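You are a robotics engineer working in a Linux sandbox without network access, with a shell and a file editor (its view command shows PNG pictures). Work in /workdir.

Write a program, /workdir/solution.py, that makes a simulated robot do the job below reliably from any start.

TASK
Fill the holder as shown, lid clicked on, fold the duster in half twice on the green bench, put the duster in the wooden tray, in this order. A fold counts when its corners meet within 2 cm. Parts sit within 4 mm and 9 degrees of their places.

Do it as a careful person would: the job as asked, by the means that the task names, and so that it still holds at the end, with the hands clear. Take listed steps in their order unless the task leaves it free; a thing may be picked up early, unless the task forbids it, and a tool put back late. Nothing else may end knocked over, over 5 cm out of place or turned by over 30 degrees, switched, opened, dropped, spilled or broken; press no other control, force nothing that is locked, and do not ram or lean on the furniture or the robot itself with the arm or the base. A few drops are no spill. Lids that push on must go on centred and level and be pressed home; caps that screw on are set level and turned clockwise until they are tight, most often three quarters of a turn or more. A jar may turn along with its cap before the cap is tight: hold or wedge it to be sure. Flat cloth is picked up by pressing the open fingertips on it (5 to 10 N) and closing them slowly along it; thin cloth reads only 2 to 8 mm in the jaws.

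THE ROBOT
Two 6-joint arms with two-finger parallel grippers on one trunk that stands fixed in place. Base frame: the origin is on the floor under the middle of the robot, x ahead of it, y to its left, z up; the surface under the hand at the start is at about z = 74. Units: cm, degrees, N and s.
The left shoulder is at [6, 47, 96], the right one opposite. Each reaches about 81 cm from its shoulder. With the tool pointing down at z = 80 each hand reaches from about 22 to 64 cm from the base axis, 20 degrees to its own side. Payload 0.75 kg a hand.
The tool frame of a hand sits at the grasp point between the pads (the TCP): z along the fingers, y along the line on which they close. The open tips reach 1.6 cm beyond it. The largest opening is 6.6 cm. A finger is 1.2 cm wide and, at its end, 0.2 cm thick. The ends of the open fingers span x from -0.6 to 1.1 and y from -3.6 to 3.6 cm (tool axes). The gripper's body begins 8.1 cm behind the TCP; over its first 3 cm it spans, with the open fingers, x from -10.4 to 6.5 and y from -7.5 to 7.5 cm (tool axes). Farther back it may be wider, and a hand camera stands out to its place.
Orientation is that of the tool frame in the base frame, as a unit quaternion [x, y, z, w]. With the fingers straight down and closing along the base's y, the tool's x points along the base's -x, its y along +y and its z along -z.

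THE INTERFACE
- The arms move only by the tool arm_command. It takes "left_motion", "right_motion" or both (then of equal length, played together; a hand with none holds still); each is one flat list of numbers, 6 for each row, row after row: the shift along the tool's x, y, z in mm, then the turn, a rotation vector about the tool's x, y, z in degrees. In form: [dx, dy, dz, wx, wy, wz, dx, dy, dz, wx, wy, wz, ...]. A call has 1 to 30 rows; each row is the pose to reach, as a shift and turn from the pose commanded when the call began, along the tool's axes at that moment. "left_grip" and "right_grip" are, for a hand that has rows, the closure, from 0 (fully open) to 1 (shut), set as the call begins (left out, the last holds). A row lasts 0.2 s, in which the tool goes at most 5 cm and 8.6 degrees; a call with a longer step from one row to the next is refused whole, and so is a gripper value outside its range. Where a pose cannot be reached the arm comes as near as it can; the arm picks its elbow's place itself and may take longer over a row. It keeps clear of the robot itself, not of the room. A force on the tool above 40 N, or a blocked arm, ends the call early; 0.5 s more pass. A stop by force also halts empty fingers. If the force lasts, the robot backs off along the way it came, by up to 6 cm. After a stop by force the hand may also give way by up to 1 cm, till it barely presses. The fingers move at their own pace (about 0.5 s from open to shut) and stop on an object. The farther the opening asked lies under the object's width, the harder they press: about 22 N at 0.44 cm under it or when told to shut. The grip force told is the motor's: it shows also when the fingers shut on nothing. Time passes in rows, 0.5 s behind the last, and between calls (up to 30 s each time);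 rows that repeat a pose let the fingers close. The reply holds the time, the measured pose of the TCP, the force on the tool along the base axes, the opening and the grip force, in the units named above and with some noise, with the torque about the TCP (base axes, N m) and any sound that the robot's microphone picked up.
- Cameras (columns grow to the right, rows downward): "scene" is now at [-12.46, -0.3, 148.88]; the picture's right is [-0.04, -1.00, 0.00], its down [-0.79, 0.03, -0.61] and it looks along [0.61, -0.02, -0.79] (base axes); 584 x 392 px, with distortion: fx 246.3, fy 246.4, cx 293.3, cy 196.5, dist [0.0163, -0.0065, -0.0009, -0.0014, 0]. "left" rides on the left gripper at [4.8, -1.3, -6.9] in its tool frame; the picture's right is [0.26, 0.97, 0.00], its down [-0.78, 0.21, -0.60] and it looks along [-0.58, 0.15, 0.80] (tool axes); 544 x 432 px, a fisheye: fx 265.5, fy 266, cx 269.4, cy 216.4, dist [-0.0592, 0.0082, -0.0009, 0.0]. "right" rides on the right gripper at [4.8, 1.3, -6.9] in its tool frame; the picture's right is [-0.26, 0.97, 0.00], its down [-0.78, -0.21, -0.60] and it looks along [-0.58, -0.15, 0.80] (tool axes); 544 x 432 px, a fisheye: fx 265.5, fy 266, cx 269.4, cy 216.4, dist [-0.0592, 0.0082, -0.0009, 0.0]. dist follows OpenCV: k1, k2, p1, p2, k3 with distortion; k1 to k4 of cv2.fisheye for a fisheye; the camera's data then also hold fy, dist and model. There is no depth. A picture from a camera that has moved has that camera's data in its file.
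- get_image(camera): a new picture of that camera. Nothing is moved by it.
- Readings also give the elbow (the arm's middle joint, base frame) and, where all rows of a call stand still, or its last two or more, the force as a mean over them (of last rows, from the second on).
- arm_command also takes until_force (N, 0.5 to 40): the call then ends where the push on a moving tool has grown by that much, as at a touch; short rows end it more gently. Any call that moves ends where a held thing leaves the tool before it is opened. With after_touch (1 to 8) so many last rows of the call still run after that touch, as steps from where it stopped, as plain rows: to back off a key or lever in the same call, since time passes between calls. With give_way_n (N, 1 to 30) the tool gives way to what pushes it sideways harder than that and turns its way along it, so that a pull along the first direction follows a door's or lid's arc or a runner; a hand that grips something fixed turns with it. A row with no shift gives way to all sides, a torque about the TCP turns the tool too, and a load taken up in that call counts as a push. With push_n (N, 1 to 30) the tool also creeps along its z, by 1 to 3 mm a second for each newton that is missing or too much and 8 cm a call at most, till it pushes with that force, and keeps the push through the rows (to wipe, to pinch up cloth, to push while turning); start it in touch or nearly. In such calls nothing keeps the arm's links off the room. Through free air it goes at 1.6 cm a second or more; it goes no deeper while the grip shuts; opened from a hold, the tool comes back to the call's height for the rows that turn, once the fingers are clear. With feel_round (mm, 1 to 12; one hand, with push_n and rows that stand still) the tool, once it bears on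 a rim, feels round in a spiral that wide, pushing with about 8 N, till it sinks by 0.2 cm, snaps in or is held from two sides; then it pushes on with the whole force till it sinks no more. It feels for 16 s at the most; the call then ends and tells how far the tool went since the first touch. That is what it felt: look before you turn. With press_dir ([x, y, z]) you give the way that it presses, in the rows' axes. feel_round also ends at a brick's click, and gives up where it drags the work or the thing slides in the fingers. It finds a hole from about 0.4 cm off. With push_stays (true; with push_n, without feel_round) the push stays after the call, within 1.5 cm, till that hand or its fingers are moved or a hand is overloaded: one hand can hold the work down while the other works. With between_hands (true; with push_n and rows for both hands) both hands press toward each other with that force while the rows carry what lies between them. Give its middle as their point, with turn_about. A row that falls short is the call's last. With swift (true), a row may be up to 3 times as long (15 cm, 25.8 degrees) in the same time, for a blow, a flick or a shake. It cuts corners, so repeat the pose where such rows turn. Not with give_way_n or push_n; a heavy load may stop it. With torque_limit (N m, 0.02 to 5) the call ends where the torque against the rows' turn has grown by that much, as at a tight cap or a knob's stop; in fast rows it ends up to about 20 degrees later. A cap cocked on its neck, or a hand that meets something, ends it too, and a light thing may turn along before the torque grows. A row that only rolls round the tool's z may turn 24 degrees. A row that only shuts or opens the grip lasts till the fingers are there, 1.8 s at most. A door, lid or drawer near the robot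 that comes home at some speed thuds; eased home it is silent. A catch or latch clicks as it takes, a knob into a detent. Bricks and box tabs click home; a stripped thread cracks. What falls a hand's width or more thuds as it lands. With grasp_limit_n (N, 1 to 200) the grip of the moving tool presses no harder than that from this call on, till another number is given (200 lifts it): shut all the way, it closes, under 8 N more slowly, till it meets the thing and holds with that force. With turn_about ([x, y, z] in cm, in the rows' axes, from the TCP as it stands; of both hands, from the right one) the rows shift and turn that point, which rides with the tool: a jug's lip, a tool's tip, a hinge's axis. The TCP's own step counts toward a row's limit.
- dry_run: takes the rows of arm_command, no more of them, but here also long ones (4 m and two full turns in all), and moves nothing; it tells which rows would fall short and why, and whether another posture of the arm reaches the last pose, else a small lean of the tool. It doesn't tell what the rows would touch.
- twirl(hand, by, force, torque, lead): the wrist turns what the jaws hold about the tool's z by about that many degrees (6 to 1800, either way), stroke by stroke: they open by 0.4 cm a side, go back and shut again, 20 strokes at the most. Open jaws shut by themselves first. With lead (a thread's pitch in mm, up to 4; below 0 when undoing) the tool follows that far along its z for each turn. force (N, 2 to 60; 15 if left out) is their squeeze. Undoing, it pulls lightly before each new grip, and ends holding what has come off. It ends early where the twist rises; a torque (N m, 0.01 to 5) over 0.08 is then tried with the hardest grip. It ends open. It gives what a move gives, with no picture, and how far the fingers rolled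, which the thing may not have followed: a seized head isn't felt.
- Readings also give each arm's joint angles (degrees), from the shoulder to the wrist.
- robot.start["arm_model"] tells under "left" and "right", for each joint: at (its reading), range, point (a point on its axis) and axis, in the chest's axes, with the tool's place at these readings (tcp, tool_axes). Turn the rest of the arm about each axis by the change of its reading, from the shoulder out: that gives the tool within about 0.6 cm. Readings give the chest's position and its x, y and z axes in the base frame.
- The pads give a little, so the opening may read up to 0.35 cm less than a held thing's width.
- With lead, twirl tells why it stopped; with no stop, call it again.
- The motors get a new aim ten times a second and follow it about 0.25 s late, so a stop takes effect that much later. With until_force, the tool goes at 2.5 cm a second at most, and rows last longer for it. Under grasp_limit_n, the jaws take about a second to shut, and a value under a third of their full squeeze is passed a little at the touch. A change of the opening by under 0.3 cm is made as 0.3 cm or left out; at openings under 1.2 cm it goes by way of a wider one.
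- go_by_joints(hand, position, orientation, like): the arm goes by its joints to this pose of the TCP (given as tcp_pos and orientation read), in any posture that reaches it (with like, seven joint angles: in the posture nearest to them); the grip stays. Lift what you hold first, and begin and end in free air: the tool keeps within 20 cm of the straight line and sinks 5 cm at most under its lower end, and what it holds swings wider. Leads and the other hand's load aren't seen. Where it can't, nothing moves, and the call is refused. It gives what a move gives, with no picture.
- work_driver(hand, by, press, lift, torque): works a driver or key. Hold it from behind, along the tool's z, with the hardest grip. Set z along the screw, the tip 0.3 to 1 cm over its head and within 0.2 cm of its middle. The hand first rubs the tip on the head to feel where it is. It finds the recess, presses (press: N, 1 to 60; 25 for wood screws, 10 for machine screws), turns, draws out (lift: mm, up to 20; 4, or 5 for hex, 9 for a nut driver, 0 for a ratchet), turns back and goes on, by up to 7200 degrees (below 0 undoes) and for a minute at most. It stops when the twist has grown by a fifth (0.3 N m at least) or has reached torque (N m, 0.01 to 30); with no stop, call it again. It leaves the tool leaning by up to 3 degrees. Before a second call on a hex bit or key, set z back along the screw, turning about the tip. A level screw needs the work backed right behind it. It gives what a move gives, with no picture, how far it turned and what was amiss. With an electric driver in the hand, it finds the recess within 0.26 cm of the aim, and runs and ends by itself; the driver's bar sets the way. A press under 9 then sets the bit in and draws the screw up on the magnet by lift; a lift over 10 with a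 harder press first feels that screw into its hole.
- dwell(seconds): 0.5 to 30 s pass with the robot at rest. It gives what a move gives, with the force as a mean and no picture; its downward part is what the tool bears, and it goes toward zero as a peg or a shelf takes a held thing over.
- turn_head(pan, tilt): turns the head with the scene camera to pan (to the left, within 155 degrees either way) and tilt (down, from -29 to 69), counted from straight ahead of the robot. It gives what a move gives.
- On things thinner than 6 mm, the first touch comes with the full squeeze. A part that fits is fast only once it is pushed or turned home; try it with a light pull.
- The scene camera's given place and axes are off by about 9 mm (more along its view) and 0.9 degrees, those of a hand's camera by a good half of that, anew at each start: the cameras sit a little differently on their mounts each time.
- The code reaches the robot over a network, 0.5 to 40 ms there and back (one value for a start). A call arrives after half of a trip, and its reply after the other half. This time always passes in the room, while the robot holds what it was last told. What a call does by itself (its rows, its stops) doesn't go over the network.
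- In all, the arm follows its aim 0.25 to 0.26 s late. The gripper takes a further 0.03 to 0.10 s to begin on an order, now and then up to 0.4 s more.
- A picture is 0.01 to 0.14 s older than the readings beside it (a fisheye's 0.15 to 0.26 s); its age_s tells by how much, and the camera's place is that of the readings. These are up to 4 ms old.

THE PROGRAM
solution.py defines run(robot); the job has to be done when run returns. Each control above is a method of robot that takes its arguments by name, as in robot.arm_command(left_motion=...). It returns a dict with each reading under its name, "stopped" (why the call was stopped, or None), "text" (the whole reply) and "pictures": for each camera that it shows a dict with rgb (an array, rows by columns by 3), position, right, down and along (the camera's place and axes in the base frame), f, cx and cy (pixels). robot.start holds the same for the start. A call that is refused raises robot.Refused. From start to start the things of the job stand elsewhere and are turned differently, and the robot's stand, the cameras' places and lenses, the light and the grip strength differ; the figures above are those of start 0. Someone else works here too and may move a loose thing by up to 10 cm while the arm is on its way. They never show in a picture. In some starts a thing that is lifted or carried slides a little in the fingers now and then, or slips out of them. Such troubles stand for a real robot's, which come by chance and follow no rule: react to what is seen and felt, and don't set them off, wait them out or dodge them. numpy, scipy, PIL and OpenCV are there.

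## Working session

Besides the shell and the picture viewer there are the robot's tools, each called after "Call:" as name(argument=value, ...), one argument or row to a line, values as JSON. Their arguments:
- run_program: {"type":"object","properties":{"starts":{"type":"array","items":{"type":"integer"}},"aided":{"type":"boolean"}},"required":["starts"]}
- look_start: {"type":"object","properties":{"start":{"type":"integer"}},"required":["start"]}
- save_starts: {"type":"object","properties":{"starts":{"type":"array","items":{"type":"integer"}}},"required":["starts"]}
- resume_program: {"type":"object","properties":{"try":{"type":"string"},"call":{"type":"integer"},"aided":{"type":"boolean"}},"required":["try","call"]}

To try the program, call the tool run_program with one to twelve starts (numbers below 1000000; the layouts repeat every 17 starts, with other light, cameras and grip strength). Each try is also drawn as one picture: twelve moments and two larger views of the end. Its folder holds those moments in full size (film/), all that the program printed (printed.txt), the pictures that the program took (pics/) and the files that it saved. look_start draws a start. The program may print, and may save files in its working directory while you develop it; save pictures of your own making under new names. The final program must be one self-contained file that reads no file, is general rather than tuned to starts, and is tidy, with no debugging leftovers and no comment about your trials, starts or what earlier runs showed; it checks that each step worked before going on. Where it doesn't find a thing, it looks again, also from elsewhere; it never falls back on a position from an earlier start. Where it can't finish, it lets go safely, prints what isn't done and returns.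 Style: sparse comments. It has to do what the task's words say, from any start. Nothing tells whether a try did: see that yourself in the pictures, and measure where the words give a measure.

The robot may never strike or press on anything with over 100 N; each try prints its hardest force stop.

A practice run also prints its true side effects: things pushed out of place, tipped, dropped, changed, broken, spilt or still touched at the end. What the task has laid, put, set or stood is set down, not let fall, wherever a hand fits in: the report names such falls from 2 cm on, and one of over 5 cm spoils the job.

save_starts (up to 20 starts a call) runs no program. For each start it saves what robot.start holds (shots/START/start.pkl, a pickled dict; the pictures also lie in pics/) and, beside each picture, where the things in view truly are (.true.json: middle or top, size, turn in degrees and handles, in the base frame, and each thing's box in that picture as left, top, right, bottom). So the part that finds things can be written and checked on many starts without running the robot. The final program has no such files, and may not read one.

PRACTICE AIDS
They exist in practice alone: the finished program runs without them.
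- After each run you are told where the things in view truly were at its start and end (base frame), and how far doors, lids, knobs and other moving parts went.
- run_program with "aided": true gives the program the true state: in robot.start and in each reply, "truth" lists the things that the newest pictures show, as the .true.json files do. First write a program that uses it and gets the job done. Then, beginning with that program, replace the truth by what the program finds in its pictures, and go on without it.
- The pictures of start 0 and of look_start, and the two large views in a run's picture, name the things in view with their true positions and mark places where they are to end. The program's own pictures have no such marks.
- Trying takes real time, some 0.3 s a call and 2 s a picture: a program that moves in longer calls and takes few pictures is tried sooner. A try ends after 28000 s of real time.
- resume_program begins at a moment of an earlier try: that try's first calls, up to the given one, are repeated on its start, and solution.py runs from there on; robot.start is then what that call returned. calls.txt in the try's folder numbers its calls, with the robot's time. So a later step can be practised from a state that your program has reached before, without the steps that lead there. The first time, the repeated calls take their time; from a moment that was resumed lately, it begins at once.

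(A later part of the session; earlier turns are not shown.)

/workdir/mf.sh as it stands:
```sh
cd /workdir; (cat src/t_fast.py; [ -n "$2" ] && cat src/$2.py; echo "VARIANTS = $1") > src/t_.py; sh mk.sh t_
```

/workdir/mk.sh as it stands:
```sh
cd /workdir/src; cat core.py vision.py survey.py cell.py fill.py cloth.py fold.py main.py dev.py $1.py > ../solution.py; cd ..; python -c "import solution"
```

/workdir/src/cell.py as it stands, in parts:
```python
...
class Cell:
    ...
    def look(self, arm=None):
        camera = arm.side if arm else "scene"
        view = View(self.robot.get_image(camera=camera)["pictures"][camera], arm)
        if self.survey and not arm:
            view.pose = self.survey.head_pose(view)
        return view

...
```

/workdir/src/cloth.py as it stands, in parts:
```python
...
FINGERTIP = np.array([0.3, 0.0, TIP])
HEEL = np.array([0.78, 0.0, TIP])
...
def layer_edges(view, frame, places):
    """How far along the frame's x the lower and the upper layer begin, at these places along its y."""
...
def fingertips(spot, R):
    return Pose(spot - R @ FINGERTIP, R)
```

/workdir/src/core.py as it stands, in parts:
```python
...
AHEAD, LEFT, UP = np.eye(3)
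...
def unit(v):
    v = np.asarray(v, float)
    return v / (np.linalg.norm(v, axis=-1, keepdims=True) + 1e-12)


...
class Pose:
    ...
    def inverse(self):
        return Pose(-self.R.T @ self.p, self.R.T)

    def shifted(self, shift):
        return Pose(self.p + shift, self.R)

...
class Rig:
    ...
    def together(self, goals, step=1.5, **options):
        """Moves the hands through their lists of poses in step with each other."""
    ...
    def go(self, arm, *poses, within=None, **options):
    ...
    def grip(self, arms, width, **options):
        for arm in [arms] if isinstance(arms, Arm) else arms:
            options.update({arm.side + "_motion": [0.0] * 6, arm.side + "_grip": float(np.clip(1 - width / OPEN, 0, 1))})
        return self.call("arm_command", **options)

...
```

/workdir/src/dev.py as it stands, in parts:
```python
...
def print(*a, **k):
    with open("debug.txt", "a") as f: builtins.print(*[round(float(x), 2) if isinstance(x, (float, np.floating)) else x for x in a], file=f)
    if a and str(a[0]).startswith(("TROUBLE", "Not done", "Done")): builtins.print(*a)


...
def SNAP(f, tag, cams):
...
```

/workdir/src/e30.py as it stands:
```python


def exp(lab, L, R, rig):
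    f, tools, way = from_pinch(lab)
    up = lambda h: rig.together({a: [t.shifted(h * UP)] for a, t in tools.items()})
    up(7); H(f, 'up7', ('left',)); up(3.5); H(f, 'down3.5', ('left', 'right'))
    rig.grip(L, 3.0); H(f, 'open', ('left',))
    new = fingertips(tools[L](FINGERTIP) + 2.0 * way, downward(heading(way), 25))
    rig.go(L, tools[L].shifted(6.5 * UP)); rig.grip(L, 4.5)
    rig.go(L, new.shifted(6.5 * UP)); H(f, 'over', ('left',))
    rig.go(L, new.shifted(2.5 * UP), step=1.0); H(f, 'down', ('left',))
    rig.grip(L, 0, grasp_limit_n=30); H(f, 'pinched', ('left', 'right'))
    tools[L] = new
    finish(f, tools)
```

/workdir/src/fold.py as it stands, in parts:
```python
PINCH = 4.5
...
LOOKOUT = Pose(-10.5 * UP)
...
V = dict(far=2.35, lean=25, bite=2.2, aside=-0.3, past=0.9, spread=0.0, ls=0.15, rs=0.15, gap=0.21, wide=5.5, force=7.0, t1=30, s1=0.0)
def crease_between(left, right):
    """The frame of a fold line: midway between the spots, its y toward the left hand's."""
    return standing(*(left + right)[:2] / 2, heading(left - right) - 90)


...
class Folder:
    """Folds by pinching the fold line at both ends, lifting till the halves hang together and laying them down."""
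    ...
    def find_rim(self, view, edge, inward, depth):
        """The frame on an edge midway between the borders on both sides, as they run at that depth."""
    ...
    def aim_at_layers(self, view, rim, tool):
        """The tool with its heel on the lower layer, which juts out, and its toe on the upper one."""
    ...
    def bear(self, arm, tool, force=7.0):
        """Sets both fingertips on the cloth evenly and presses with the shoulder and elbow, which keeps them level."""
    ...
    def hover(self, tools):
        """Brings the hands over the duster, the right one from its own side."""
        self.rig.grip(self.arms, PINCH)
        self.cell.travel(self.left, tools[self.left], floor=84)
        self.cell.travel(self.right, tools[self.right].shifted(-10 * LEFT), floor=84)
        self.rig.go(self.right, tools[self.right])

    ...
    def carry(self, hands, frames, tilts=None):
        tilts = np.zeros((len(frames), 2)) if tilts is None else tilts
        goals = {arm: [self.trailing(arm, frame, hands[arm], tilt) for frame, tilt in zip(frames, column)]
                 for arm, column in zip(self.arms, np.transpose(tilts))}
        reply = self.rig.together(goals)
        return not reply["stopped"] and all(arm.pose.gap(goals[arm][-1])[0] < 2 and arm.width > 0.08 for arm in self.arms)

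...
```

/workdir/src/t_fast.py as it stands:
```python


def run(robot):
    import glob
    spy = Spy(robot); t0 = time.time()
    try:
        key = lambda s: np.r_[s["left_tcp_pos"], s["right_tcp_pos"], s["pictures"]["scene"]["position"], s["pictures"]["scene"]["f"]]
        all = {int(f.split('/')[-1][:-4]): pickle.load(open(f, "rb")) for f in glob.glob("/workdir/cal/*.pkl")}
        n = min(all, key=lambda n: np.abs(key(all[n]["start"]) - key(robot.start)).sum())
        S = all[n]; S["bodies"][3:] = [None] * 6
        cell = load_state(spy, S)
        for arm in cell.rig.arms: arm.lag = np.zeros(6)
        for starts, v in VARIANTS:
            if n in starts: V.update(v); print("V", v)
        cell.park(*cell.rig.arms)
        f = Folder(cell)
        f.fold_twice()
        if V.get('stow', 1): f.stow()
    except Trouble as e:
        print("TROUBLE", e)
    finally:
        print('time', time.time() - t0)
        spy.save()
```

```bash
cd /workdir && cat t55.py; grep -E "band|bear|rim|lifted|less" runs/106_start{42,4,34,0,13,37}/debug.txt | cut -c6-120; python t55.py 106_42 106_4 106_34 106_0 106_13 106_37
```

```text
import cv2, numpy as np, pickle, sys, re
# rows: look, pinched, lifted (left camera) for fold 2
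o=[]
for r in sys.argv[1:]:
    a,b=r.split('_'); d='runs/%s_start%s'%(a,b)
    T=open(d+'/debug.txt').read().split('\n')
    n=[int(l.split()[0]) for l in T if ' pinched ' in l][1]
    res=[l for l in T if 'outline' in l and 'ALL' in l]
    L=pickle.load(open(d+'/log.pkl','rb'))['log']
    ks=[k for k in range(len(L)) if 'left' in L[k][2].get('pictures',{})]
    i=max(j for j,k in enumerate(ks) if k<n)
    for k in ks[i-1:i+2]:
        im=np.ascontiguousarray(L[k][2]['pictures']['left']['rgb'][90:330,30:510,::-1])
        im=np.clip(255*(im/255.)**0.6,0,255).astype(np.uint8)
        cv2.putText(im,r+' '+(re.sub('.* x ','',res[0]) if res else ''),(3,14),0,.42,(255,0,0),1); o.append(im)
cv2.imwrite('pics/a.png',np.vstack([np.hstack(o[i:i+3]) for i in range(0,len(o),3)]))
106_start42/debug.txt:  rim [48.05 12.47] ends 2 0.48
106_start42/debug.txt:  rim [ 47.17 -21.75] ends 2 0.53
106_start42/debug.txt:   bear 0 [0.09 0.01 0.17] tilt 0.13 F [-1.24  1.16  7.16]
106_start42/debug.txt:   bear 0 [-0.02 -0.06  0.11] tilt 0.04 F [0.71 0.49 9.07]
106_start42/debug.txt:  rim [28.87 -4.55] ends 2 0.11
106_start42/debug.txt:  rim [46.   -5.14] ends 2 0.99
106_start42/debug.txt:  band [0.12 0.08] [1.44 1.66]
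106_start42/debug.txt:   bear 1 [-0.02 -0.08  0.18] tilt 0.09 F [-0.83  1.09  7.43]
106_start42/debug.txt:   bear 0 [-0.13 -0.06  0.05] tilt -0.13 F [0.09 0.58 4.96]
106_start42/debug.txt:  lifted 0.0
106_start4/debug.txt:  rim [44.03 10.89] ends 2 0.14
106_start4/debug.txt:  rim [ 42.96 -23.16] ends 2 0.07
106_start4/debug.txt:   bear 1 [-0.11  0.11  0.15] tilt -0.07 F [-1.07  0.89  8.21]
106_start4/debug.txt:   bear 0 [-0.06 -0.15  0.12] tilt -0.09 F [0.41 0.48 4.59]
106_start4/debug.txt:  rim [28.6  -5.47] ends 2 0.86
106_start4/debug.txt:  rim [45.87 -5.28] ends 2 0.27
106_start4/debug.txt:  band [0.17 0.07] [1.54 1.82]
106_start4/debug.txt:   bear 2 [0.01 0.11 0.41] tilt 0.09 F [-0.82  1.13  6.97]
106_start4/debug.txt:   bear 0 [-0.08 -0.02  0.14] tilt -0.01 F [-0.37 -0.46  9.88]
106_start4/debug.txt:  lifted 0.0
106_start34/debug.txt:  rim [48.59 13.37] ends 2 0.46
106_start34/debug.txt:  rim [ 48.33 -20.89] ends 2 0.82
106_start34/debug.txt:   bear 1 [-0.02  0.01  0.23] tilt -0.09 F [ 1.66 -1.59  8.36]
106_start34/debug.txt:   bear 0 [ 0.06 -0.17  0.12] tilt 0.12 F [-0.72 -0.5   7.86]
106_start34/debug.txt:  rim [27.43 -0.91] ends 2 0.74
106_start34/debug.txt:  rim [44.6  -0.51] ends 2 1.05
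106_start34/debug.txt:  band [0.21 0.14] [1.55 1.8 ]
106_start34/debug.txt:   bear 1 [-0.08 -0.05  0.43] tilt -0.03 F [-1.59  0.38  8.78]
106_start34/debug.txt:   bear 0 [-0.14  0.04 -0.01] tilt -0.05 F [-1.36 -2.13  8.48]
106_start34/debug.txt:  lifted 0.09
106_start0/debug.txt:  rim [48.48 13.28] ends 2 0.67
106_start0/debug.txt:  rim [ 48.31 -20.98] ends 2 0.55
106_start0/debug.txt:   bear 0 [-0.09  0.05  0.2 ] tilt 0.01 F [-0.17  0.41 10.04]
106_start0/debug.txt:   bear 0 [-0.01 -0.18  0.23] tilt 0.04 F [0.53 0.45 5.66]
106_start0/debug.txt:  rim [26.27 -2.85] ends 2 1.67
106_start0/debug.txt:  rim [43.75 -2.62] ends 2 0.08
106_start0/debug.txt:  band [0.26 0.07] [1.69 1.97]
106_start0/debug.txt:   bear 1 [0.   0.19 0.43] tilt 0.17 F [-0.2  -0.46  5.39]
106_start0/debug.txt:   bear 1 [-0.03 -0.13  0.09] tilt -0.09 F [-0.96 -1.21  7.86]
106_start0/debug.txt:  rim [27.61  0.32] ends 2 1.44
106_start0/debug.txt:  rim [44.23 -2.55] ends 2 2.76
106_start0/debug.txt:  band [0.38 0.29] [0. 0.]
106_start0/debug.txt:   bear 0 [-0.01  0.03  0.39] tilt -0.11 F [-0.79  0.72  9.  ]
106_start0/debug.txt:   bear 0 [-0.02 -0.01  0.07] tilt 0.02 F [1.9  1.83 8.82]
106_start0/debug.txt:  lifted 0.0
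106_start13/debug.txt:  rim [44.64 21.35] ends 2 0.04
106_start13/debug.txt:  rim [ 42.38 -12.83] ends 2 0.22
106_start13/debug.txt:   bear 0 [0.01 0.05 0.13] tilt 0.02 F [0.03 0.13 8.86]
106_start13/debug.txt:   bear 0 [-0.08 -0.11  0.16] tilt 0.09 F [-0.45  0.06  6.63]
106_start13/debug.txt:  rim [26.63 -1.87] ends 2 0.35
106_start13/debug.txt:  rim [44.12 -2.4 ] ends 2 0.1
106_start13/debug.txt:  band [0.18 0.16] [1.59 1.88]
106_start13/debug.txt:   bear 1 [ 0.01 -0.03  0.12] tilt 0.04 F [-1.26  1.34  8.24]
106_start13/debug.txt:   bear 2 [-0.08  0.06  0.16] tilt -0.06 F [ 0.14 -0.21  5.99]
106_start13/debug.txt:  lifted 0.04
106_start37/debug.txt:  rim [38.28 18.07] ends 2 0.29
106_start37/debug.txt:  rim [ 41.21 -15.96] ends 2 0.04
106_start37/debug.txt:   bear 0 [-0.12  0.08  0.14] tilt -0.16 F [-1.24  0.75  8.88]
106_start37/debug.txt:   bear 0 [0.05 0.   0.12] tilt 0.07 F [-0.63 -1.04  8.66]
106_start37/debug.txt:  rim [28.52 -3.61] ends 2 1.22
106_start37/debug.txt:  rim [45.62 -3.66] ends 2 0.17
106_start37/debug.txt:  band [0.14 0.09] [1.22 1.45]
106_start37/debug.txt:   bear 1 [ 0.05 -0.02  0.37] tilt -0.1 F [0.13 1.   5.2 ]
106_start37/debug.txt:   bear 0 [-0.12 -0.08  0.19] tilt -0.05 F [-0.23  1.12 10.5 ]
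106_start37/debug.txt:  lifted 0.0
```

View /workdir/pics/a.png

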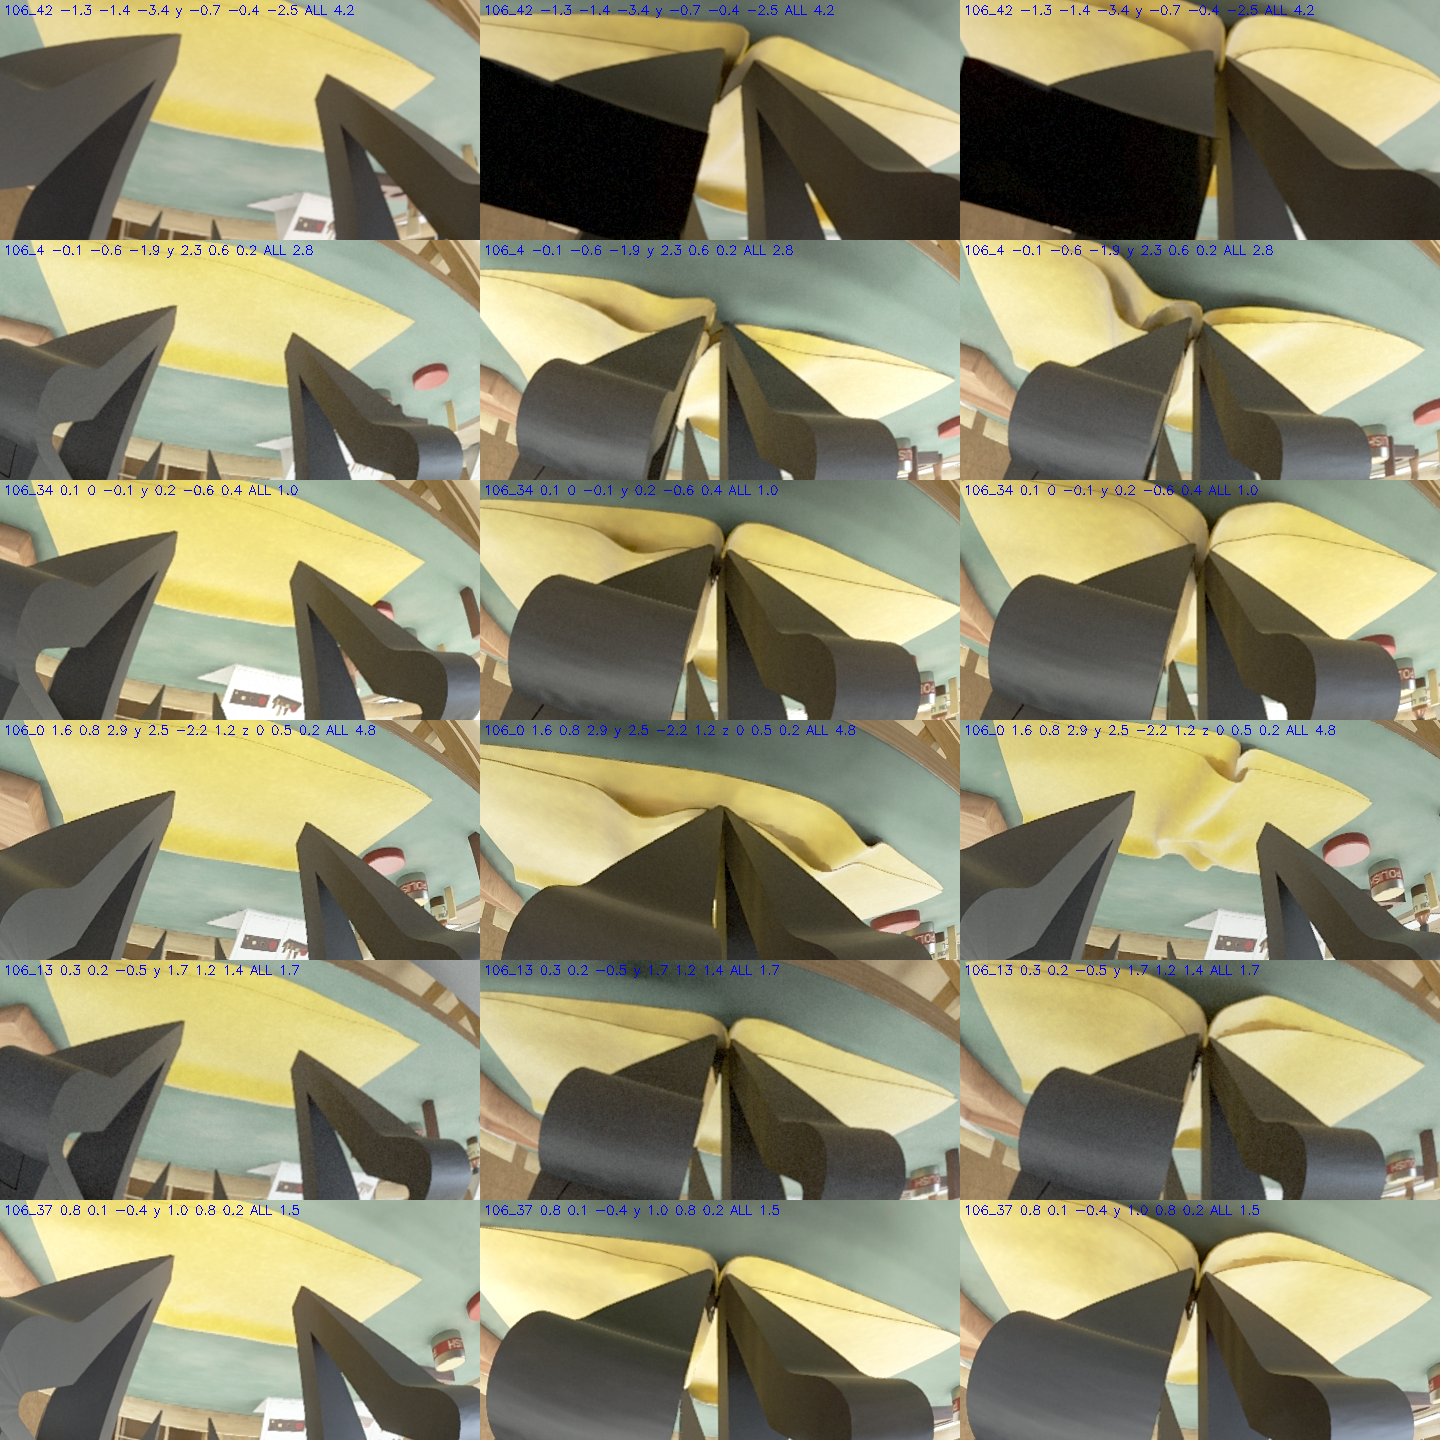

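```bash
cd /workdir/src && grep -il "seed\|ruck\|stage" e*.py x*.py v*.py g.py fold_*.py; grep -h "^def " e1[3-9].py e2*.py e30.py x[1-6].py g.py | cut -c1-170; cat ../mx.sh x.py; grep -n "^FINGER" -A12 vision.py survey.py | head -30
```

```text
def exp(lab, L, R, rig):
def GAPS(f, tag, cams=('scene',)):
def tow_test(f, cell, R, rig, h0, high=7):
def exp(lab, L, R, rig):
def GAPS(f, tag, cams=('scene',)):
def tow_test(f, cell, R, rig, h0, high=7):
def tow2(f, cell, R, rig, packet, high=7.0, handle=8.0):
def exp(lab, L, R, rig):
def GAPS(f, tag, cams=('scene',)):
def tow_test(f, cell, R, rig, h0, high=7):
def exp(lab, L, R, rig):
def GAPS(f, tag, cams=('scene',)):
def tow_test(f, cell, R, rig, h0, high=7):
def tow2(f, cell, R, rig, packet, high=7.0, handle=8.0):
def exp(lab, L, R, rig):
def G(f, tag, cams=('scene',)):
def exp(lab, L, R, rig):
def G(f, tag, cams=('scene',)):
def exp(lab, L, R, rig):
def exp(lab, L, R, rig):
def exp(lab, L, R, rig):
def scoop(f, arm, rim, inward, Rm, W=5.0, out=0.5, follow=1.0):
def exp(lab, L, R, rig):
def exp(lab, L, R, rig):
def exp(lab, L, R, rig):
def exp(lab, L, R, rig):
def squeeze(lab, f):
def exp(lab, L, R, rig):
def lay(lab, f, yaw, far=10.0, back=10.0, high=24.0):
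def exp(lab, L, R, rig):
def exp(lab, L, R, rig):
def exp(lab, L, R, rig):
def exp(lab, L, R, rig):
def exp(lab, L, R, rig):
def exp(f):
def truth(f):
def stroke(f, floor, high, first, last, bend=0, wide=2.0):
def exp(f):
def exp(f):
def corner_grip(f, out, tilt, depth, wide, along=2.4, high=7, low=0.1):
def exp(f):
def exp(f):
def exp(f):
def G(f, tag, cams=('scene',)):
def hold2(lab, f, stroke=1.3, inset=1.2, far_inset=3.0, lean=None, spread=0.0, opening=None, asides=(-0.35, -0.1)):
def P(f, tag, cams=('scene',)):
def tow(lab, f, mode, offset, wide=PINCH, lift=0.4):
def H(f, tag, cams=('scene',)):
def regrip(f, arm, goal, wide=4.5, rise=2.0):
def second(lab, far_inset=2.3, near_in=1.5, lift=0.3, far_down=0, low=0.3):
def from_pinch(lab):
def finish(f, tools, tl=25, tr=20, gap=0):
cd /workdir/src; cat core.py vision.py survey.py cell.py fill.py cloth.py fold.py main.py dev.py x.py $1.py | sed "s/^STATE = ''/STATE = '$2'/" > ../solution.py; cd ..; python -c "import solution"


def run(robot):
    spy = Spy(robot); t0 = time.time()
    try:
        cell = load_state(spy)
        f = Folder(cell); f.side = 34.3
        exp(f)
    except Trouble as e:
        print("TROUBLE", e)
    finally:
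        spy.save()
vision.py:24:FINGER = [((-0.19, 0.78), (0.0, 0.23), TIP), ((-1.45, 1.5), (0.33, 1.85), -1.8), ((-2.15, 1.9), (0.52, 2.55), -3.75),
vision.py-25-          ((-2.5, 2.75), (0.6, 2.7), -4.7), ((-2.6, 2.9), (0.6, 2.7), -5.3), ((-2.1, 2.2), (0.6, 2.7), -6.6)]
vision.py:26:FINGER_LINES = [((-0.19, -0.01, TIP), (-1.8, 0.43, -2.8), (0, 1, 0)),
vision.py-27-                ((0.77, 0.23, TIP), (1.68, 2.11, -2.8), (-0.5, -1, 0)),
vision.py-28-                ((-0.15, -0.01, TIP), (0.8, -0.01, TIP), (0, 0, -1))]
vision.py-29-
vision.py-30-
vision.py-31-def sample(image, pixels, how=cv2.INTER_LINEAR):
vision.py-32-    flat = np.asarray(pixels, np.float32).reshape(-1, 2)
vision.py-33-    grid = np.zeros((len(flat) // 512 + 1, 512, 2), np.float32)
vision.py-34-    grid.reshape(-1, 2)[:len(flat)] = flat
vision.py-35-    values = cv2.remap(image, grid, None, how).reshape(-1, *image.shape[2:])
vision.py-36-    return values[:len(flat)].reshape(pixels.shape[:-1] + image.shape[2:])
vision.py-37-
vision.py-38-
```

```bash
cd /workdir && for r in 102 103 105 106; do for d in runs/${r}_*; do echo "${d#runs/} $(grep -A1 band $d/debug.txt | head -3 | tr '\n' ' ' | sed 's/tilt.*//') $(grep -m1 -E '(outline|laid).*ALL' $d/debug.txt | sed 's/.* x / x /')"; done; done | cut -c1-150
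```

```text
102_start12   band [0.17 0.07] [1.1  1.47]    bear 0 [0.09 0.03 0.41]   x 0.1 -1.1 -1.4 y 1.0 0.5 -0.3 ALL 2.0
102_start13   band [0.21 0.22] [1.45 1.62]    bear 1 [ 0.01 -0.03  0.14]   x 0.4 1.5 -0.1 y 0.2 1.5 1.4 ALL 2.1
102_start14   band [0.14 0.1 ] [1.47 1.69]    bear 0 [0.01 0.08 0.12]   x 0.6 0.6 -0.2 y 1.2 0.4 0.8 ALL 1.3
102_start3   band [0.12 0.13] [0.85 1.1 ]    bear 1 [-0.09  0.19  0.28]   x -0.8 -2.3 -3.5 y 1.5 0.4 0.6 ALL 3.6
102_start37   band [0.14 0.09] [1.27 1.5 ]    bear 0 [-0.   -0.03  0.37]   x 0.6 0.1 -1.0 y 1.0 1.1 0.8 ALL 1.6
102_start38   band [0.16 0.13] [1.55 1.86]    bear 0 [-0.03 -0.04  0.39]   x -0.4 -0.7 -1.1 y 0.7 -0.1 1.1 ALL 1.6
102_start4   band [0.17 0.11] [1.59 1.83]    bear 0 [-0.09 -0.11  0.41]   x 0.3 0.4 -0.2 y 0.5 -0.3 0 ALL 0.9
102_start41   band [0.15 0.22] [1.22 1.41]    bear 0 [0.05 0.08 0.1 ]   x 0.6 0.3 -0.3 y 1.2 4.6 4.1 ALL 4.6
102_start42   band [0.15 0.17] [1.32 1.57]    bear 1 [-0.09  0.04  0.13]   x 0.9 1.5 -0.2 y 1.4 0.6 0.2 ALL 1.7
102_start47   band [0.16 0.13] [1.75 1.87]    bear 0 [0.01 0.09 0.24]   x 0.4 0.3 -0.1 y 1.1 -1.1 0.3 ALL 2.2
102_start8   band [0.2 0.2] [1.42 1.68]    bear 0 [-0.02 -0.05  0.19]   x 0.5 0.6 0 y 0.7 -0.2 0.7 ALL 1.1
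102_start9   band [0.22 0.08] [1.44 1.76]    bear 0 [ 0.09 -0.04  0.16]   x 0.1 -0.4 -0.1 y -1.7 -1.2 0.9 ALL 2.6
103_start12   band [0.25 0.11] [1.46 1.78]    bear 0 [ 0.03 -0.01  0.42]   x 2.8 -0.7 -0.1 y 1.4 -2.7 -0.5 ALL 5.4
103_start13   band [0.21 0.17] [1.55 1.87]    bear 1 [-0.03  0.1   0.1 ]   x 0.3 0.3 -0.1 y 0.8 0.1 0.6 ALL 0.9
103_start14   band [0.18 0.12] [1.39 1.71]    bear 1 [-0.03 -0.    0.14]   x 0.6 0.8 -0.2 y 1.3 0.2 0.1 ALL 1.5
103_start3   band [0.17 0.15] [1.15 1.44]    bear 0 [0.13 0.11 0.29]   x 0.5 0.1 -0.6 y 1.0 0.7 0.2 ALL 1.4
103_start37   band [0.13 0.07] [1.18 1.51]    bear 0 [0.07 0.01 0.37]   x 0.5 -0.1 -0.9 y 0.9 0.1 -0.8 ALL 2.2
103_start38   band [0.12 0.04] [1.49 1.75]    bear 0 [0.   0.15 0.4 ]   x -1.1 -1.3 -1.9 y -1.3 -0.2 0.3 ALL 1.9
103_start4   band [0.19 0.12] [1.57 1.82]    bear 1 [ 0.05 -0.04  0.42]   x 0.2 -0.1 -0.3 y -0.4 -1.0 0.2 ALL 1.2
103_start41   band [0.01 0.45] [1.17 1.36]    bear 2 [-0.17  0.11  0.11]   x 1.9 -1.8 -0.9 y 0.5 -4.2 0.3 ALL 6.0
103_start42   band [0.15 0.12] [1.31 1.52]    bear 1 [-0.12 -0.14  0.16]   x -1.1 -1.7 -3.6 y -0.1 -0.9 -2.2 ALL 4.2
103_start47   band [0.24 0.14] [1.47 1.75]    bear 0 [ 0.01 -0.    0.22]   x 0.4 1.4 -0.2 y 0.7 0.9 0.7 ALL 1.7
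103_start8   band [0.21 0.22] [1.26 1.52]    bear 0 [-0.06 -0.09  0.18]   x 0.2 0 -0.2 y 0.6 0.4 0.8 ALL 0.8
103_start9   band [0.09 0.11] [1.38 1.63]    #39 {'left hand out of reach, approached as far as the arm can': "row 6 (row 6: the arm would meet the ro
105_start0   band [0.29 0.11] [1.47 1.83]    bear 0 [ 0.07 -0.11  0.37]   x 0.5 0.8 0.1 y 0.3 1.1 1.9 ALL 1.9
105_start12   band [0.23 0.11] [1.48 1.78]    bear 0 [ 0.   -0.14  0.41]   x 1.0 -0.5 -0.2 y 1.4 -1.6 0.5 ALL 3.4
105_start2  
105_start34   band [0.23 0.13] [1.48 1.76]    bear 0 [-0.07 -0.14  0.41]   x 0.4 1.3 -0.2 y 1.0 -0.4 -0.7 ALL 1.8
105_start35   band [0.21 0.2 ] [1.3  1.49]    bear 2 [ 0.   -0.2   0.08]   x 0.8 1.0 0.3 y 1.1 1.3 0.5 ALL 1.6
105_start36  
105_start37   band [0.16 0.06] [1.31 1.67]    bear 0 [ 0.11 -0.15  0.36]   x 0.5 0.2 -0.4 y 0.1 -0.8 -0.5 ALL 1.1
105_start38   band [0.14 0.09] [1.22 1.55]    bear 0 [-0.09 -0.08  0.38]   x 0.3 0.2 0 y 1.3 0.5 1.2 ALL 1.3
105_start42   band [0.18 0.13] [1.39 1.71]    bear 0 [0.   0.   0.16]   x 0.9 0.6 -0.2 y 1.6 -0.6 -0.6 ALL 2.5
105_start44   band [0.1  0.25] [1.57 1.78]    bear 1 [0.02 0.03 0.29]   x -0.7 -0.4 -0.9 y 0 3.5 4.1 ALL 4.2
105_start7   band [0.13 0.18] [1.38 1.61]    bear 1 [-0.1  -0.14  0.05]   x 0.8 0.8 0.1 y 1.7 0.8 0.4 ALL 1.9
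105_start9   band [0.15 0.08] [1.56 1.81]    bear 0 [-0.04 -0.02  0.18]   x 0.4 -0.4 0 y 0.3 0.1 2.1 ALL 2.1
106_start0   band [0.26 0.07] [1.69 1.97]    bear 1 [0.   0.19 0.43]   x 1.6 0.4 2.4 y 2.1 -3.0 0.6 ALL 5.2
106_start13   band [0.18 0.16] [1.59 1.88]    #39 {'left hand out of reach, approached as far as the arm can': "row 6 (row 6: the arm would meet the r
106_start14   band [0.18 0.14] [1.39 1.7 ]    bear 0 [-0.09 -0.08  0.12]   x 1.2 1.3 0 y 1.5 1.3 0.9 ALL 1.9
106_start34   band [0.21 0.14] [1.55 1.8 ]    bear 1 [-0.08 -0.05  0.43]   x 0.1 0 0 y 0.2 -2.2 -1.1 ALL 2.4
106_start37   band [0.14 0.09] [1.22 1.45]    bear 1 [ 0.05 -0.02  0.37]   x 0.6 -0.1 -0.4 y 0.8 0.1 -0.3 ALL 1.5
106_start4   band [0.17 0.07] [1.54 1.82]    bear 2 [0.01 0.11 0.41]   x 0 -0.5 -1.5 y 2.5 0.8 1.1 ALL 2.5
106_start42   band [0.12 0.08] [1.44 1.66]    bear 1 [-0.02 -0.08  0.18]   x -1.1 -1.4 -3.5 y -0.2 0 -1.6 ALL 3.8
106_start9   band [0.13 0.14] [1.38 1.64]    bear 0 [-0.07 -0.01  0.19]   x 0.5 1.4 -0.2 y 1.0 1.0 0.3 ALL 1.7
```

```bash
cd /workdir && cat > src/y2.py <<'E'

_pinch = Folder.pinch
def pinch(self, edges, hands, layered):
    if not layered or not V.get('mode'): return _pinch(self, edges, hands, layered)
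    rig, L, R = self.rig, self.left, self.right
    self.hover({arm: tool @ LOOKOUT for arm, tool in hands.items()})
    inward = unit(edges[1].mean(0) - edges[0].mean(0))
    views = [self.cell.look(arm) for arm in self.arms]
    rims = [self.find_rim(*row) for row in zip(views, edges, (inward, -inward), (2.0, 6.5))]
    rim = rims[0] @ Pose(V['ls'] * LEFT)
    lower, upper = layer_edges(views[0], rim, (-PINCH / 2, PINCH / 2)); print('  band', lower, upper - lower)
    heel = self.aim_at_layers(views[0], rim, hands[L])
    depth = rim.inverse()(heel(HEEL))[0]
    at = lambda d: heel.shifted((d - depth) * rim.R[:, 0])
    tools = {L: at(upper.mean() + V['deep']), R: fingertips(rims[1]((V['far'], -V['rs'], 0)), hands[R].R)}
    rig.grip(L, V['wide'])
    rig.go(L, heel.shifted(8 * UP))
    rig.together({arm: [tool @ Pose(-2.5 * UP)] for arm, tool in tools.items()})
    if V['mode'] == 'seed':
        seed = at(lower.mean() + 0.5)
        self.bear(L, seed, 6.0)
        rig.grip(L, V['wide'] - V['take'])
        SNAP(self, "seeded", ("left",))
        rig.go(L, seed.shifted(1.2 * UP))
        rig.grip(L, V['wide2'])
        rig.go(L, tools[L].shifted(1.2 * UP))
        self.bear(L, tools[L], 7.0); self.bear(R, tools[R], 7.0)
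        SNAP(self, "set", ("left",))
        rig.grip(self.arms, 0, grasp_limit_n=30)
    if V['mode'] == 'far':
        self.bear(R, tools[R], 7.0)
        rig.grip(R, 0, grasp_limit_n=30)
        rig.go(R, tools[R].shifted(V['rise'] * UP), step=0.7)
        SNAP(self, "seeded", ("left",))
        self.bear(L, tools[L], 7.0)
        SNAP(self, "set", ("left",))
        rig.grip(L, 0, grasp_limit_n=30)
    SNAP(self, "pinched", ("left",))
    crease = crease_between(*(tool(FINGERTIP) for tool in tools.values()))
    hands = {arm: crease.inverse() @ tool for arm, tool in tools.items()}
    self.carry(hands, [crease.shifted(3 * UP)]); SNAP(self, "lifted", ("left",))
    return crease, hands
Folder.pinch = pinch
E
sh mf.sh "[((13,4,42), dict(stow=0, mode='seed', wide=5.4, take=1.0, wide2=5.0, deep=1.0)), ((14,34), dict(stow=0, mode='seed', wide=5.4, take=2.0, wide2=4.6, deep=1.0)), ((9,37), dict(stow=0, mode='far', wide=5.4, rise=2.5, deep=1.0)), ((8,38), dict(stow=0, mode='far', wide=5.4, rise=5, deep=1.0))]" y2
```

```text
(no output)
```

Call:
run_program(
  starts=[13,4,42,14,34,9,37,8,38],
  aided=true,
)

```text
start 13: the program ran to its end; ended at 152 s after 73 calls; force stops 0; side effects: none; picture: runs/107_start13/film.png
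truly, at the start (base frame, cm): polish tin middle [45.0, 33.1, 76.1], turned -153.0 degrees; lemon oil bottle middle [44.9, 61.3, 78.7], turned 135.0 degrees; round wax brush middle [48.6, 40.9, 79.6], turned -35.0 degrees; pale filler stick middle [49.1, 54.9, 77.1], turned -142.0 degrees; dark filler stick middle [36.3, 27.8, 77.1], turned -67.0 degrees; red lid middle [33.7, 49.2, 74.6], turned 39.0 degrees; duster middle [43.5, 4.9, 74.0], its own corners [[26.9, 23.7, 74.1], [25.1, -10.6, 74.1], [59.2, -13.1, 74.1], [61.0, 21.2, 74.1]], 100% lying open; green bench top [65.0, 7.0, 74.0], turned -90.0 degrees; wooden tray top [48.6, -33.5, 74.5], turned -78.0 degrees; wooden tray middle [48.6, -33.5, 75.5], turned -78.0 degrees
truly, at the end (base frame, cm): polish tin middle [45.0, 33.1, 76.1], turned -153.0 degrees; lemon oil bottle middle [44.9, 61.3, 78.7], turned 135.0 degrees; round wax brush middle [48.6, 40.9, 79.6], turned -35.0 degrees; pale filler stick middle [49.1, 54.9, 77.1], turned -142.0 degrees; dark filler stick middle [36.3, 27.8, 77.1], turned -67.0 degrees; red lid middle [33.7, 49.2, 74.6], turned 39.0 degrees; duster middle [32.1, -8.6, 74.8], its own corners [[26.1, 3.9, 74.1], [26.5, 3.6, 74.2], [19.9, -12.7, 71.4], [27.3, -10.9, 74.1]], 34% lying open; green bench top [65.0, 7.0, 74.0], turned -90.0 degrees; wooden tray top [48.6, -33.5, 74.5], turned -78.0 degrees; wooden tray middle [48.6, -33.5, 75.5], turned -78.0 degrees

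start 4: the program ran to its end; ended at 155 s after 77 calls; force stops 0; side effects: none; picture: runs/107_start4/film.png
truly, at the start (base frame, cm): polish tin middle [45.1, 20.2, 76.1], turned 174.0 degrees; lemon oil bottle middle [28.2, 36.7, 78.7], turned 114.0 degrees; round wax brush middle [55.0, 48.4, 79.6], turned 48.0 degrees; pale filler stick middle [42.3, 38.7, 77.1], turned -110.0 degrees; dark filler stick middle [47.3, 27.7, 77.1], turned 65.0 degrees; red lid middle [36.2, 23.6, 74.6], turned 104.0 degrees; duster middle [43.7, -6.0, 74.0], its own corners [[26.7, 12.4, 74.1], [25.7, -22.0, 74.1], [59.9, -23.5, 74.1], [60.7, 10.7, 74.1]], 100% lying open; green bench top [65.0, -3.0, 74.0], turned -90.0 degrees; wooden tray top [55.1, -39.1, 74.5], turned -94.0 degrees
truly, at the end (base frame, cm): polish tin middle [45.1, 20.2, 76.1], turned 174.0 degrees; lemon oil bottle middle [28.2, 36.7, 78.7], turned 114.0 degrees; round wax brush middle [55.0, 48.4, 79.6], turned 48.0 degrees; pale filler stick middle [42.3, 38.7, 77.1], turned -110.0 degrees; dark filler stick middle [47.3, 27.7, 77.1], turned 65.0 degrees; red lid middle [36.2, 23.6, 74.6], turned 104.0 degrees; duster middle [33.2, -8.7, 74.8], its own corners [[28.0, 4.1, 74.1], [27.9, 3.6, 74.2], [20.4, -12.9, 72.1], [25.5, -11.6, 74.1]], 34% lying open; green bench top [65.0, -3.0, 74.0], turned -90.0 degrees; wooden tray top [55.1, -39.1, 74.5], turned -94.0 degrees; wooden tray middle [55.1, -39.1, 75.5], turned -94.0 degrees

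start 42: the program ran to its end; ended at 150 s after 72 calls; force stops 0; side effects: none; picture: runs/107_start42/film.png
truly, at the start (base frame, cm): polish tin middle [40.7, 20.7, 76.1], turned -104.0 degrees; lemon oil bottle middle [41.3, 39.5, 78.7], turned -97.0 degrees; round wax brush middle [49.6, 29.5, 79.6], turned 103.0 degrees; pale filler stick middle [37.8, 32.3, 77.1], turned 117.0 degrees; dark filler stick middle [56.9, 46.0, 77.1], turned -82.0 degrees; red lid middle [29.5, 40.2, 74.6], turned 76.0 degrees; duster middle [47.6, -4.9, 74.0], its own corners [[30.5, 13.4, 74.1], [29.7, -20.9, 74.1], [63.8, -22.4, 74.1], [64.6, 11.9, 74.1]], 100% lying open; green bench top [65.0, -3.0, 74.0], turned -90.0 degrees; wooden tray top [55.9, -43.3, 74.5], turned -63.0 degrees
truly, at the end (base frame, cm): polish tin middle [40.7, 20.7, 76.1], turned -104.0 degrees; lemon oil bottle middle [41.3, 39.5, 78.7], turned -97.0 degrees; round wax brush middle [49.6, 29.5, 79.6], turned 103.0 degrees; pale filler stick middle [37.8, 32.3, 77.1], turned 117.0 degrees; dark filler stick middle [56.9, 46.0, 77.1], turned -82.0 degrees; red lid middle [29.5, 40.2, 74.6], turned 76.0 degrees; duster middle [35.9, -5.0, 74.8], its own corners [[28.6, 4.1, 74.1], [28.3, 2.9, 74.4], [27.4, 2.6, 74.2], [28.5, 3.5, 74.2]], 28% lying open; green bench top [65.0, -3.0, 74.0], turned -90.0 degrees; wooden tray top [55.9, -43.3, 74.5], turned -63.0 degrees; wooden tray middle [55.9, -43.3, 75.5], turned -63.0 degrees

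start 14: the program ran to its end; ended at 169 s after 73 calls; force stops 0; side effects: none; picture: runs/107_start14/film.png
truly, at the start (base frame, cm): polish tin middle [42.9, 17.9, 76.1], turned -173.0 degrees; lemon oil bottle middle [39.8, 43.7, 78.7], turned 147.0 degrees; round wax brush middle [44.9, 34.7, 79.6], turned -68.0 degrees; pale filler stick middle [45.1, 24.0, 77.1], turned -115.0 degrees; dark filler stick middle [28.2, 32.2, 77.1], turned -125.0 degrees; red lid middle [37.4, 34.0, 74.6], turned -174.0 degrees; duster middle [47.0, -3.1, 74.0], its own corners [[29.7, 14.9, 74.1], [29.4, -19.5, 74.1], [63.5, -20.3, 74.1], [63.8, 14.0, 74.1]], 100% lying open; green bench top [65.0, -3.0, 74.0], turned -90.0 degrees; wooden tray top [44.2, -36.3, 74.5], turned -78.0 degrees
truly, at the end (base frame, cm): polish tin middle [42.9, 17.9, 76.1], turned -173.0 degrees; lemon oil bottle middle [39.8, 43.7, 78.7], turned 147.0 degrees; round wax brush middle [44.9, 34.7, 79.6], turned -68.0 degrees; pale filler stick middle [45.1, 24.0, 77.1], turned -115.0 degrees; dark filler stick middle [28.2, 32.2, 77.1], turned -125.0 degrees; red lid middle [37.4, 34.0, 74.6], turned -174.0 degrees; duster middle [37.0, -10.6, 74.8], its own corners [[28.8, -1.9, 74.1], [28.5, -4.5, 74.4], [28.1, -3.9, 74.3], [28.8, -2.4, 74.2]], 27% lying open; green bench top [65.0, -3.0, 74.0], turned -90.0 degrees; wooden tray top [44.2, -36.3, 74.5], turned -78.0 degrees; wooden tray middle [44.2, -36.3, 75.5], turned -78.0 degrees

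start 34: the program ran to its end; ended at 158 s after 72 calls; force stops 0; side effects: none; picture: runs/107_start34/film.png
truly, at the start (base frame, cm): polish tin middle [42.6, 28.0, 76.1], turned -127.0 degrees; lemon oil bottle middle [49.0, 45.1, 78.7], turned 162.0 degrees; round wax brush middle [49.6, 22.2, 79.6], turned -173.0 degrees; pale filler stick middle [43.6, 42.2, 77.1], turned 76.0 degrees; dark filler stick middle [29.1, 27.3, 77.1], turned -91.0 degrees; red lid middle [39.0, 18.1, 74.6], turned 103.0 degrees; duster middle [49.1, -3.8, 74.0], its own corners [[31.6, 14.1, 74.1], [31.5, -20.2, 74.1], [65.7, -21.0, 74.1], [65.8, 13.4, 74.1]], 100% lying open; green bench top [65.0, -3.0, 74.0], turned -90.0 degrees; wooden tray top [45.5, -36.4, 74.5], turned -105.0 degrees; leaflet middle [80.7, 25.6, 87.3], turned -107.0 degrees
truly, at the end (base frame, cm): polish tin middle [42.6, 28.0, 76.1], turned -127.0 degrees; lemon oil bottle middle [49.0, 45.1, 78.7], turned 162.0 degrees; round wax brush middle [49.6, 22.2, 79.6], turned -173.0 degrees; pale filler stick middle [43.6, 42.2, 77.1], turned 76.0 degrees; dark filler stick middle [29.1, 27.3, 77.1], turned -91.0 degrees; red lid middle [39.0, 18.1, 74.6], turned 103.0 degrees; duster middle [35.8, -8.7, 74.7], its own corners [[27.8, 0.4, 74.1], [27.4, -1.8, 74.4], [27.3, -1.2, 74.2], [27.4, -0.9, 74.2]], 27% lying open; green bench top [65.0, -3.0, 74.0], turned -90.0 degrees; wooden tray top [45.5, -36.4, 74.5], turned -105.0 degrees; wooden tray middle [45.5, -36.4, 75.5], turned -105.0 degrees

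start 9: the program ran to its end; ended at 144 s after 73 calls; force stops 0; side effects: none; picture: runs/107_start9/film.png
truly, at the start (base frame, cm): polish tin middle [40.1, 29.4, 76.1], turned 36.0 degrees; lemon oil bottle middle [41.5, 17.8, 78.7], turned 180.0 degrees; round wax brush middle [41.0, 39.8, 79.6], turned -85.0 degrees; pale filler stick middle [32.5, 30.5, 77.1], turned -55.0 degrees; dark filler stick middle [47.7, 43.1, 77.1], turned 42.0 degrees; red lid middle [41.7, 47.8, 74.6], turned 80.0 degrees; duster middle [44.3, -3.4, 74.0], its own corners [[25.5, 13.2, 74.1], [28.0, -21.1, 74.1], [62.2, -19.3, 74.1], [59.7, 15.0, 74.1]], 100% lying open; green bench top [65.0, -3.0, 74.0], turned -90.0 degrees; wooden tray top [55.9, -44.2, 74.5], turned -75.0 degrees
truly, at the end (base frame, cm): polish tin middle [40.1, 29.4, 76.1], turned 36.0 degrees; lemon oil bottle middle [41.5, 17.8, 78.7], turned 180.0 degrees; round wax brush middle [41.0, 39.8, 79.6], turned -85.0 degrees; pale filler stick middle [32.5, 30.5, 77.1], turned -55.0 degrees; dark filler stick middle [47.7, 43.1, 77.1], turned 42.0 degrees; red lid middle [41.7, 47.8, 74.6], turned 80.0 degrees; duster middle [34.1, -10.1, 75.2], its own corners [[26.8, 1.2, 74.1], [29.9, 4.1, 74.1], [32.6, -19.0, 74.1], [36.1, -11.0, 74.1]], 32% lying open; green bench top [65.0, -3.0, 74.0], turned -90.0 degrees; wooden tray top [55.9, -44.2, 74.5], turned -75.0 degrees; wooden tray middle [55.9, -44.2, 75.5], turned -75.0 degrees

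start 37: the program ran to its end; ended at 151 s after 71 calls; force stops 0; side effects: none; picture: runs/107_start37/film.png
truly, at the start (base frame, cm): polish tin middle [36.4, 29.0, 76.1], turned -5.0 degrees; lemon oil bottle middle [26.7, 48.6, 78.7], turned 24.0 degrees; round wax brush middle [24.7, 40.5, 79.6], turned -137.0 degrees; pale filler stick middle [30.2, 33.5, 77.1], turned -83.0 degrees; dark filler stick middle [39.6, 57.8, 77.1], turned -53.0 degrees; red lid middle [27.3, 26.4, 74.6], turned 106.0 degrees; duster middle [39.9, 1.3, 74.0], its own corners [[20.8, 17.4, 74.1], [24.0, -16.8, 74.1], [58.1, -14.2, 74.1], [54.8, 20.0, 74.1]], 100% lying open; green bench top [60.0, 2.0, 74.0], turned -90.0 degrees; wooden tray top [47.4, -35.8, 74.5], turned -75.0 degrees
truly, at the end (base frame, cm): polish tin middle [36.4, 29.0, 76.1], turned -5.0 degrees; lemon oil bottle middle [26.7, 48.6, 78.7], turned 24.0 degrees; round wax brush middle [24.7, 40.5, 79.6], turned -137.0 degrees; pale filler stick middle [30.2, 33.5, 77.1], turned -83.0 degrees; dark filler stick middle [39.6, 57.8, 77.1], turned -53.0 degrees; red lid middle [27.3, 26.4, 74.6], turned 106.0 degrees; duster middle [33.2, -8.9, 75.2], its own corners [[28.5, 4.8, 74.1], [29.6, 4.4, 74.2], [23.3, -19.1, 74.1], [31.3, -11.0, 74.0]], 33% lying open; green bench top [60.0, 2.0, 74.0], turned -90.0 degrees; wooden tray top [47.4, -35.8, 74.5], turned -75.0 degrees; wooden tray middle [47.4, -35.8, 75.5], turned -75.0 degrees

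start 8: the program ran to its end; ended at 147 s after 68 calls; force stops 0; side effects: none; picture: runs/107_start8/film.png
truly, at the start (base frame, cm): polish tin middle [40.7, 20.7, 76.1], turned -104.0 degrees; lemon oil bottle middle [41.3, 39.5, 78.7], turned -97.0 degrees; round wax brush middle [49.6, 29.5, 79.6], turned 103.0 degrees; pale filler stick middle [37.8, 32.3, 77.1], turned 117.0 degrees; dark filler stick middle [56.9, 46.0, 77.1], turned -82.0 degrees; red lid middle [29.5, 40.2, 74.6], turned 76.0 degrees; duster middle [47.6, -4.9, 74.0], its own corners [[30.5, 13.4, 74.1], [29.7, -20.9, 74.1], [63.8, -22.4, 74.1], [64.6, 11.8, 74.1]], 100% lying open; green bench top [65.0, -3.0, 74.0], turned -90.0 degrees; wooden tray top [55.9, -43.3, 74.5], turned -63.0 degrees
truly, at the end (base frame, cm): polish tin middle [40.7, 20.7, 76.1], turned -104.0 degrees; lemon oil bottle middle [41.3, 39.5, 78.7], turned -97.0 degrees; round wax brush middle [49.6, 29.5, 79.6], turned 103.0 degrees; pale filler stick middle [37.8, 32.3, 77.1], turned 117.0 degrees; dark filler stick middle [56.9, 46.0, 77.1], turned -82.0 degrees; red lid middle [29.5, 40.2, 74.6], turned 76.0 degrees; duster middle [37.0, -5.6, 74.8], its own corners [[32.7, 5.7, 74.1], [30.7, 3.1, 74.2], [27.8, 1.8, 74.1], [30.2, 2.6, 74.1]], 30% lying open; green bench top [65.0, -3.0, 74.0], turned -90.0 degrees; wooden tray top [55.9, -43.3, 74.5], turned -63.0 degrees; wooden tray middle [55.9, -43.3, 75.5], turned -63.0 degrees

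start 38: the program ran to its end; ended at 155 s after 72 calls; force stops 0; side effects: none; picture: runs/107_start38/film.png
truly, at the start (base frame, cm): polish tin middle [45.1, 20.2, 76.1], turned 174.0 degrees; lemon oil bottle middle [28.3, 36.7, 78.7], turned 114.0 degrees; round wax brush middle [55.0, 48.4, 79.6], turned 48.0 degrees; pale filler stick middle [42.3, 38.7, 77.1], turned -110.0 degrees; dark filler stick middle [47.3, 27.7, 77.1], turned 65.0 degrees; red lid middle [36.2, 23.6, 74.6], turned 104.0 degrees; duster middle [43.7, -6.0, 74.0], its own corners [[26.7, 12.4, 74.1], [25.7, -22.0, 74.1], [59.9, -23.6, 74.1], [60.7, 10.7, 74.1]], 100% lying open; green bench top [65.0, -3.0, 74.0], turned -90.0 degrees; wooden tray top [55.1, -39.1, 74.5], turned -94.0 degrees
truly, at the end (base frame, cm): polish tin middle [45.1, 20.2, 76.1], turned 174.0 degrees; lemon oil bottle middle [28.3, 36.7, 78.7], turned 114.0 degrees; round wax brush middle [55.0, 48.4, 79.6], turned 48.0 degrees; pale filler stick middle [42.3, 38.7, 77.1], turned -110.0 degrees; dark filler stick middle [47.3, 27.7, 77.1], turned 65.0 degrees; red lid middle [36.2, 23.6, 74.6], turned 104.0 degrees; duster middle [37.5, -8.3, 74.8], its own corners [[30.5, -1.0, 74.1], [31.1, 1.2, 74.1], [29.4, 1.2, 74.1], [30.4, -1.1, 74.1]], 27% lying open; green bench top [65.0, -3.0, 74.0], turned -90.0 degrees; wooden tray top [55.1, -39.1, 74.5], turned -94.0 degrees; wooden tray middle [55.1, -39.1, 75.5], turned -94.0 degrees
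```

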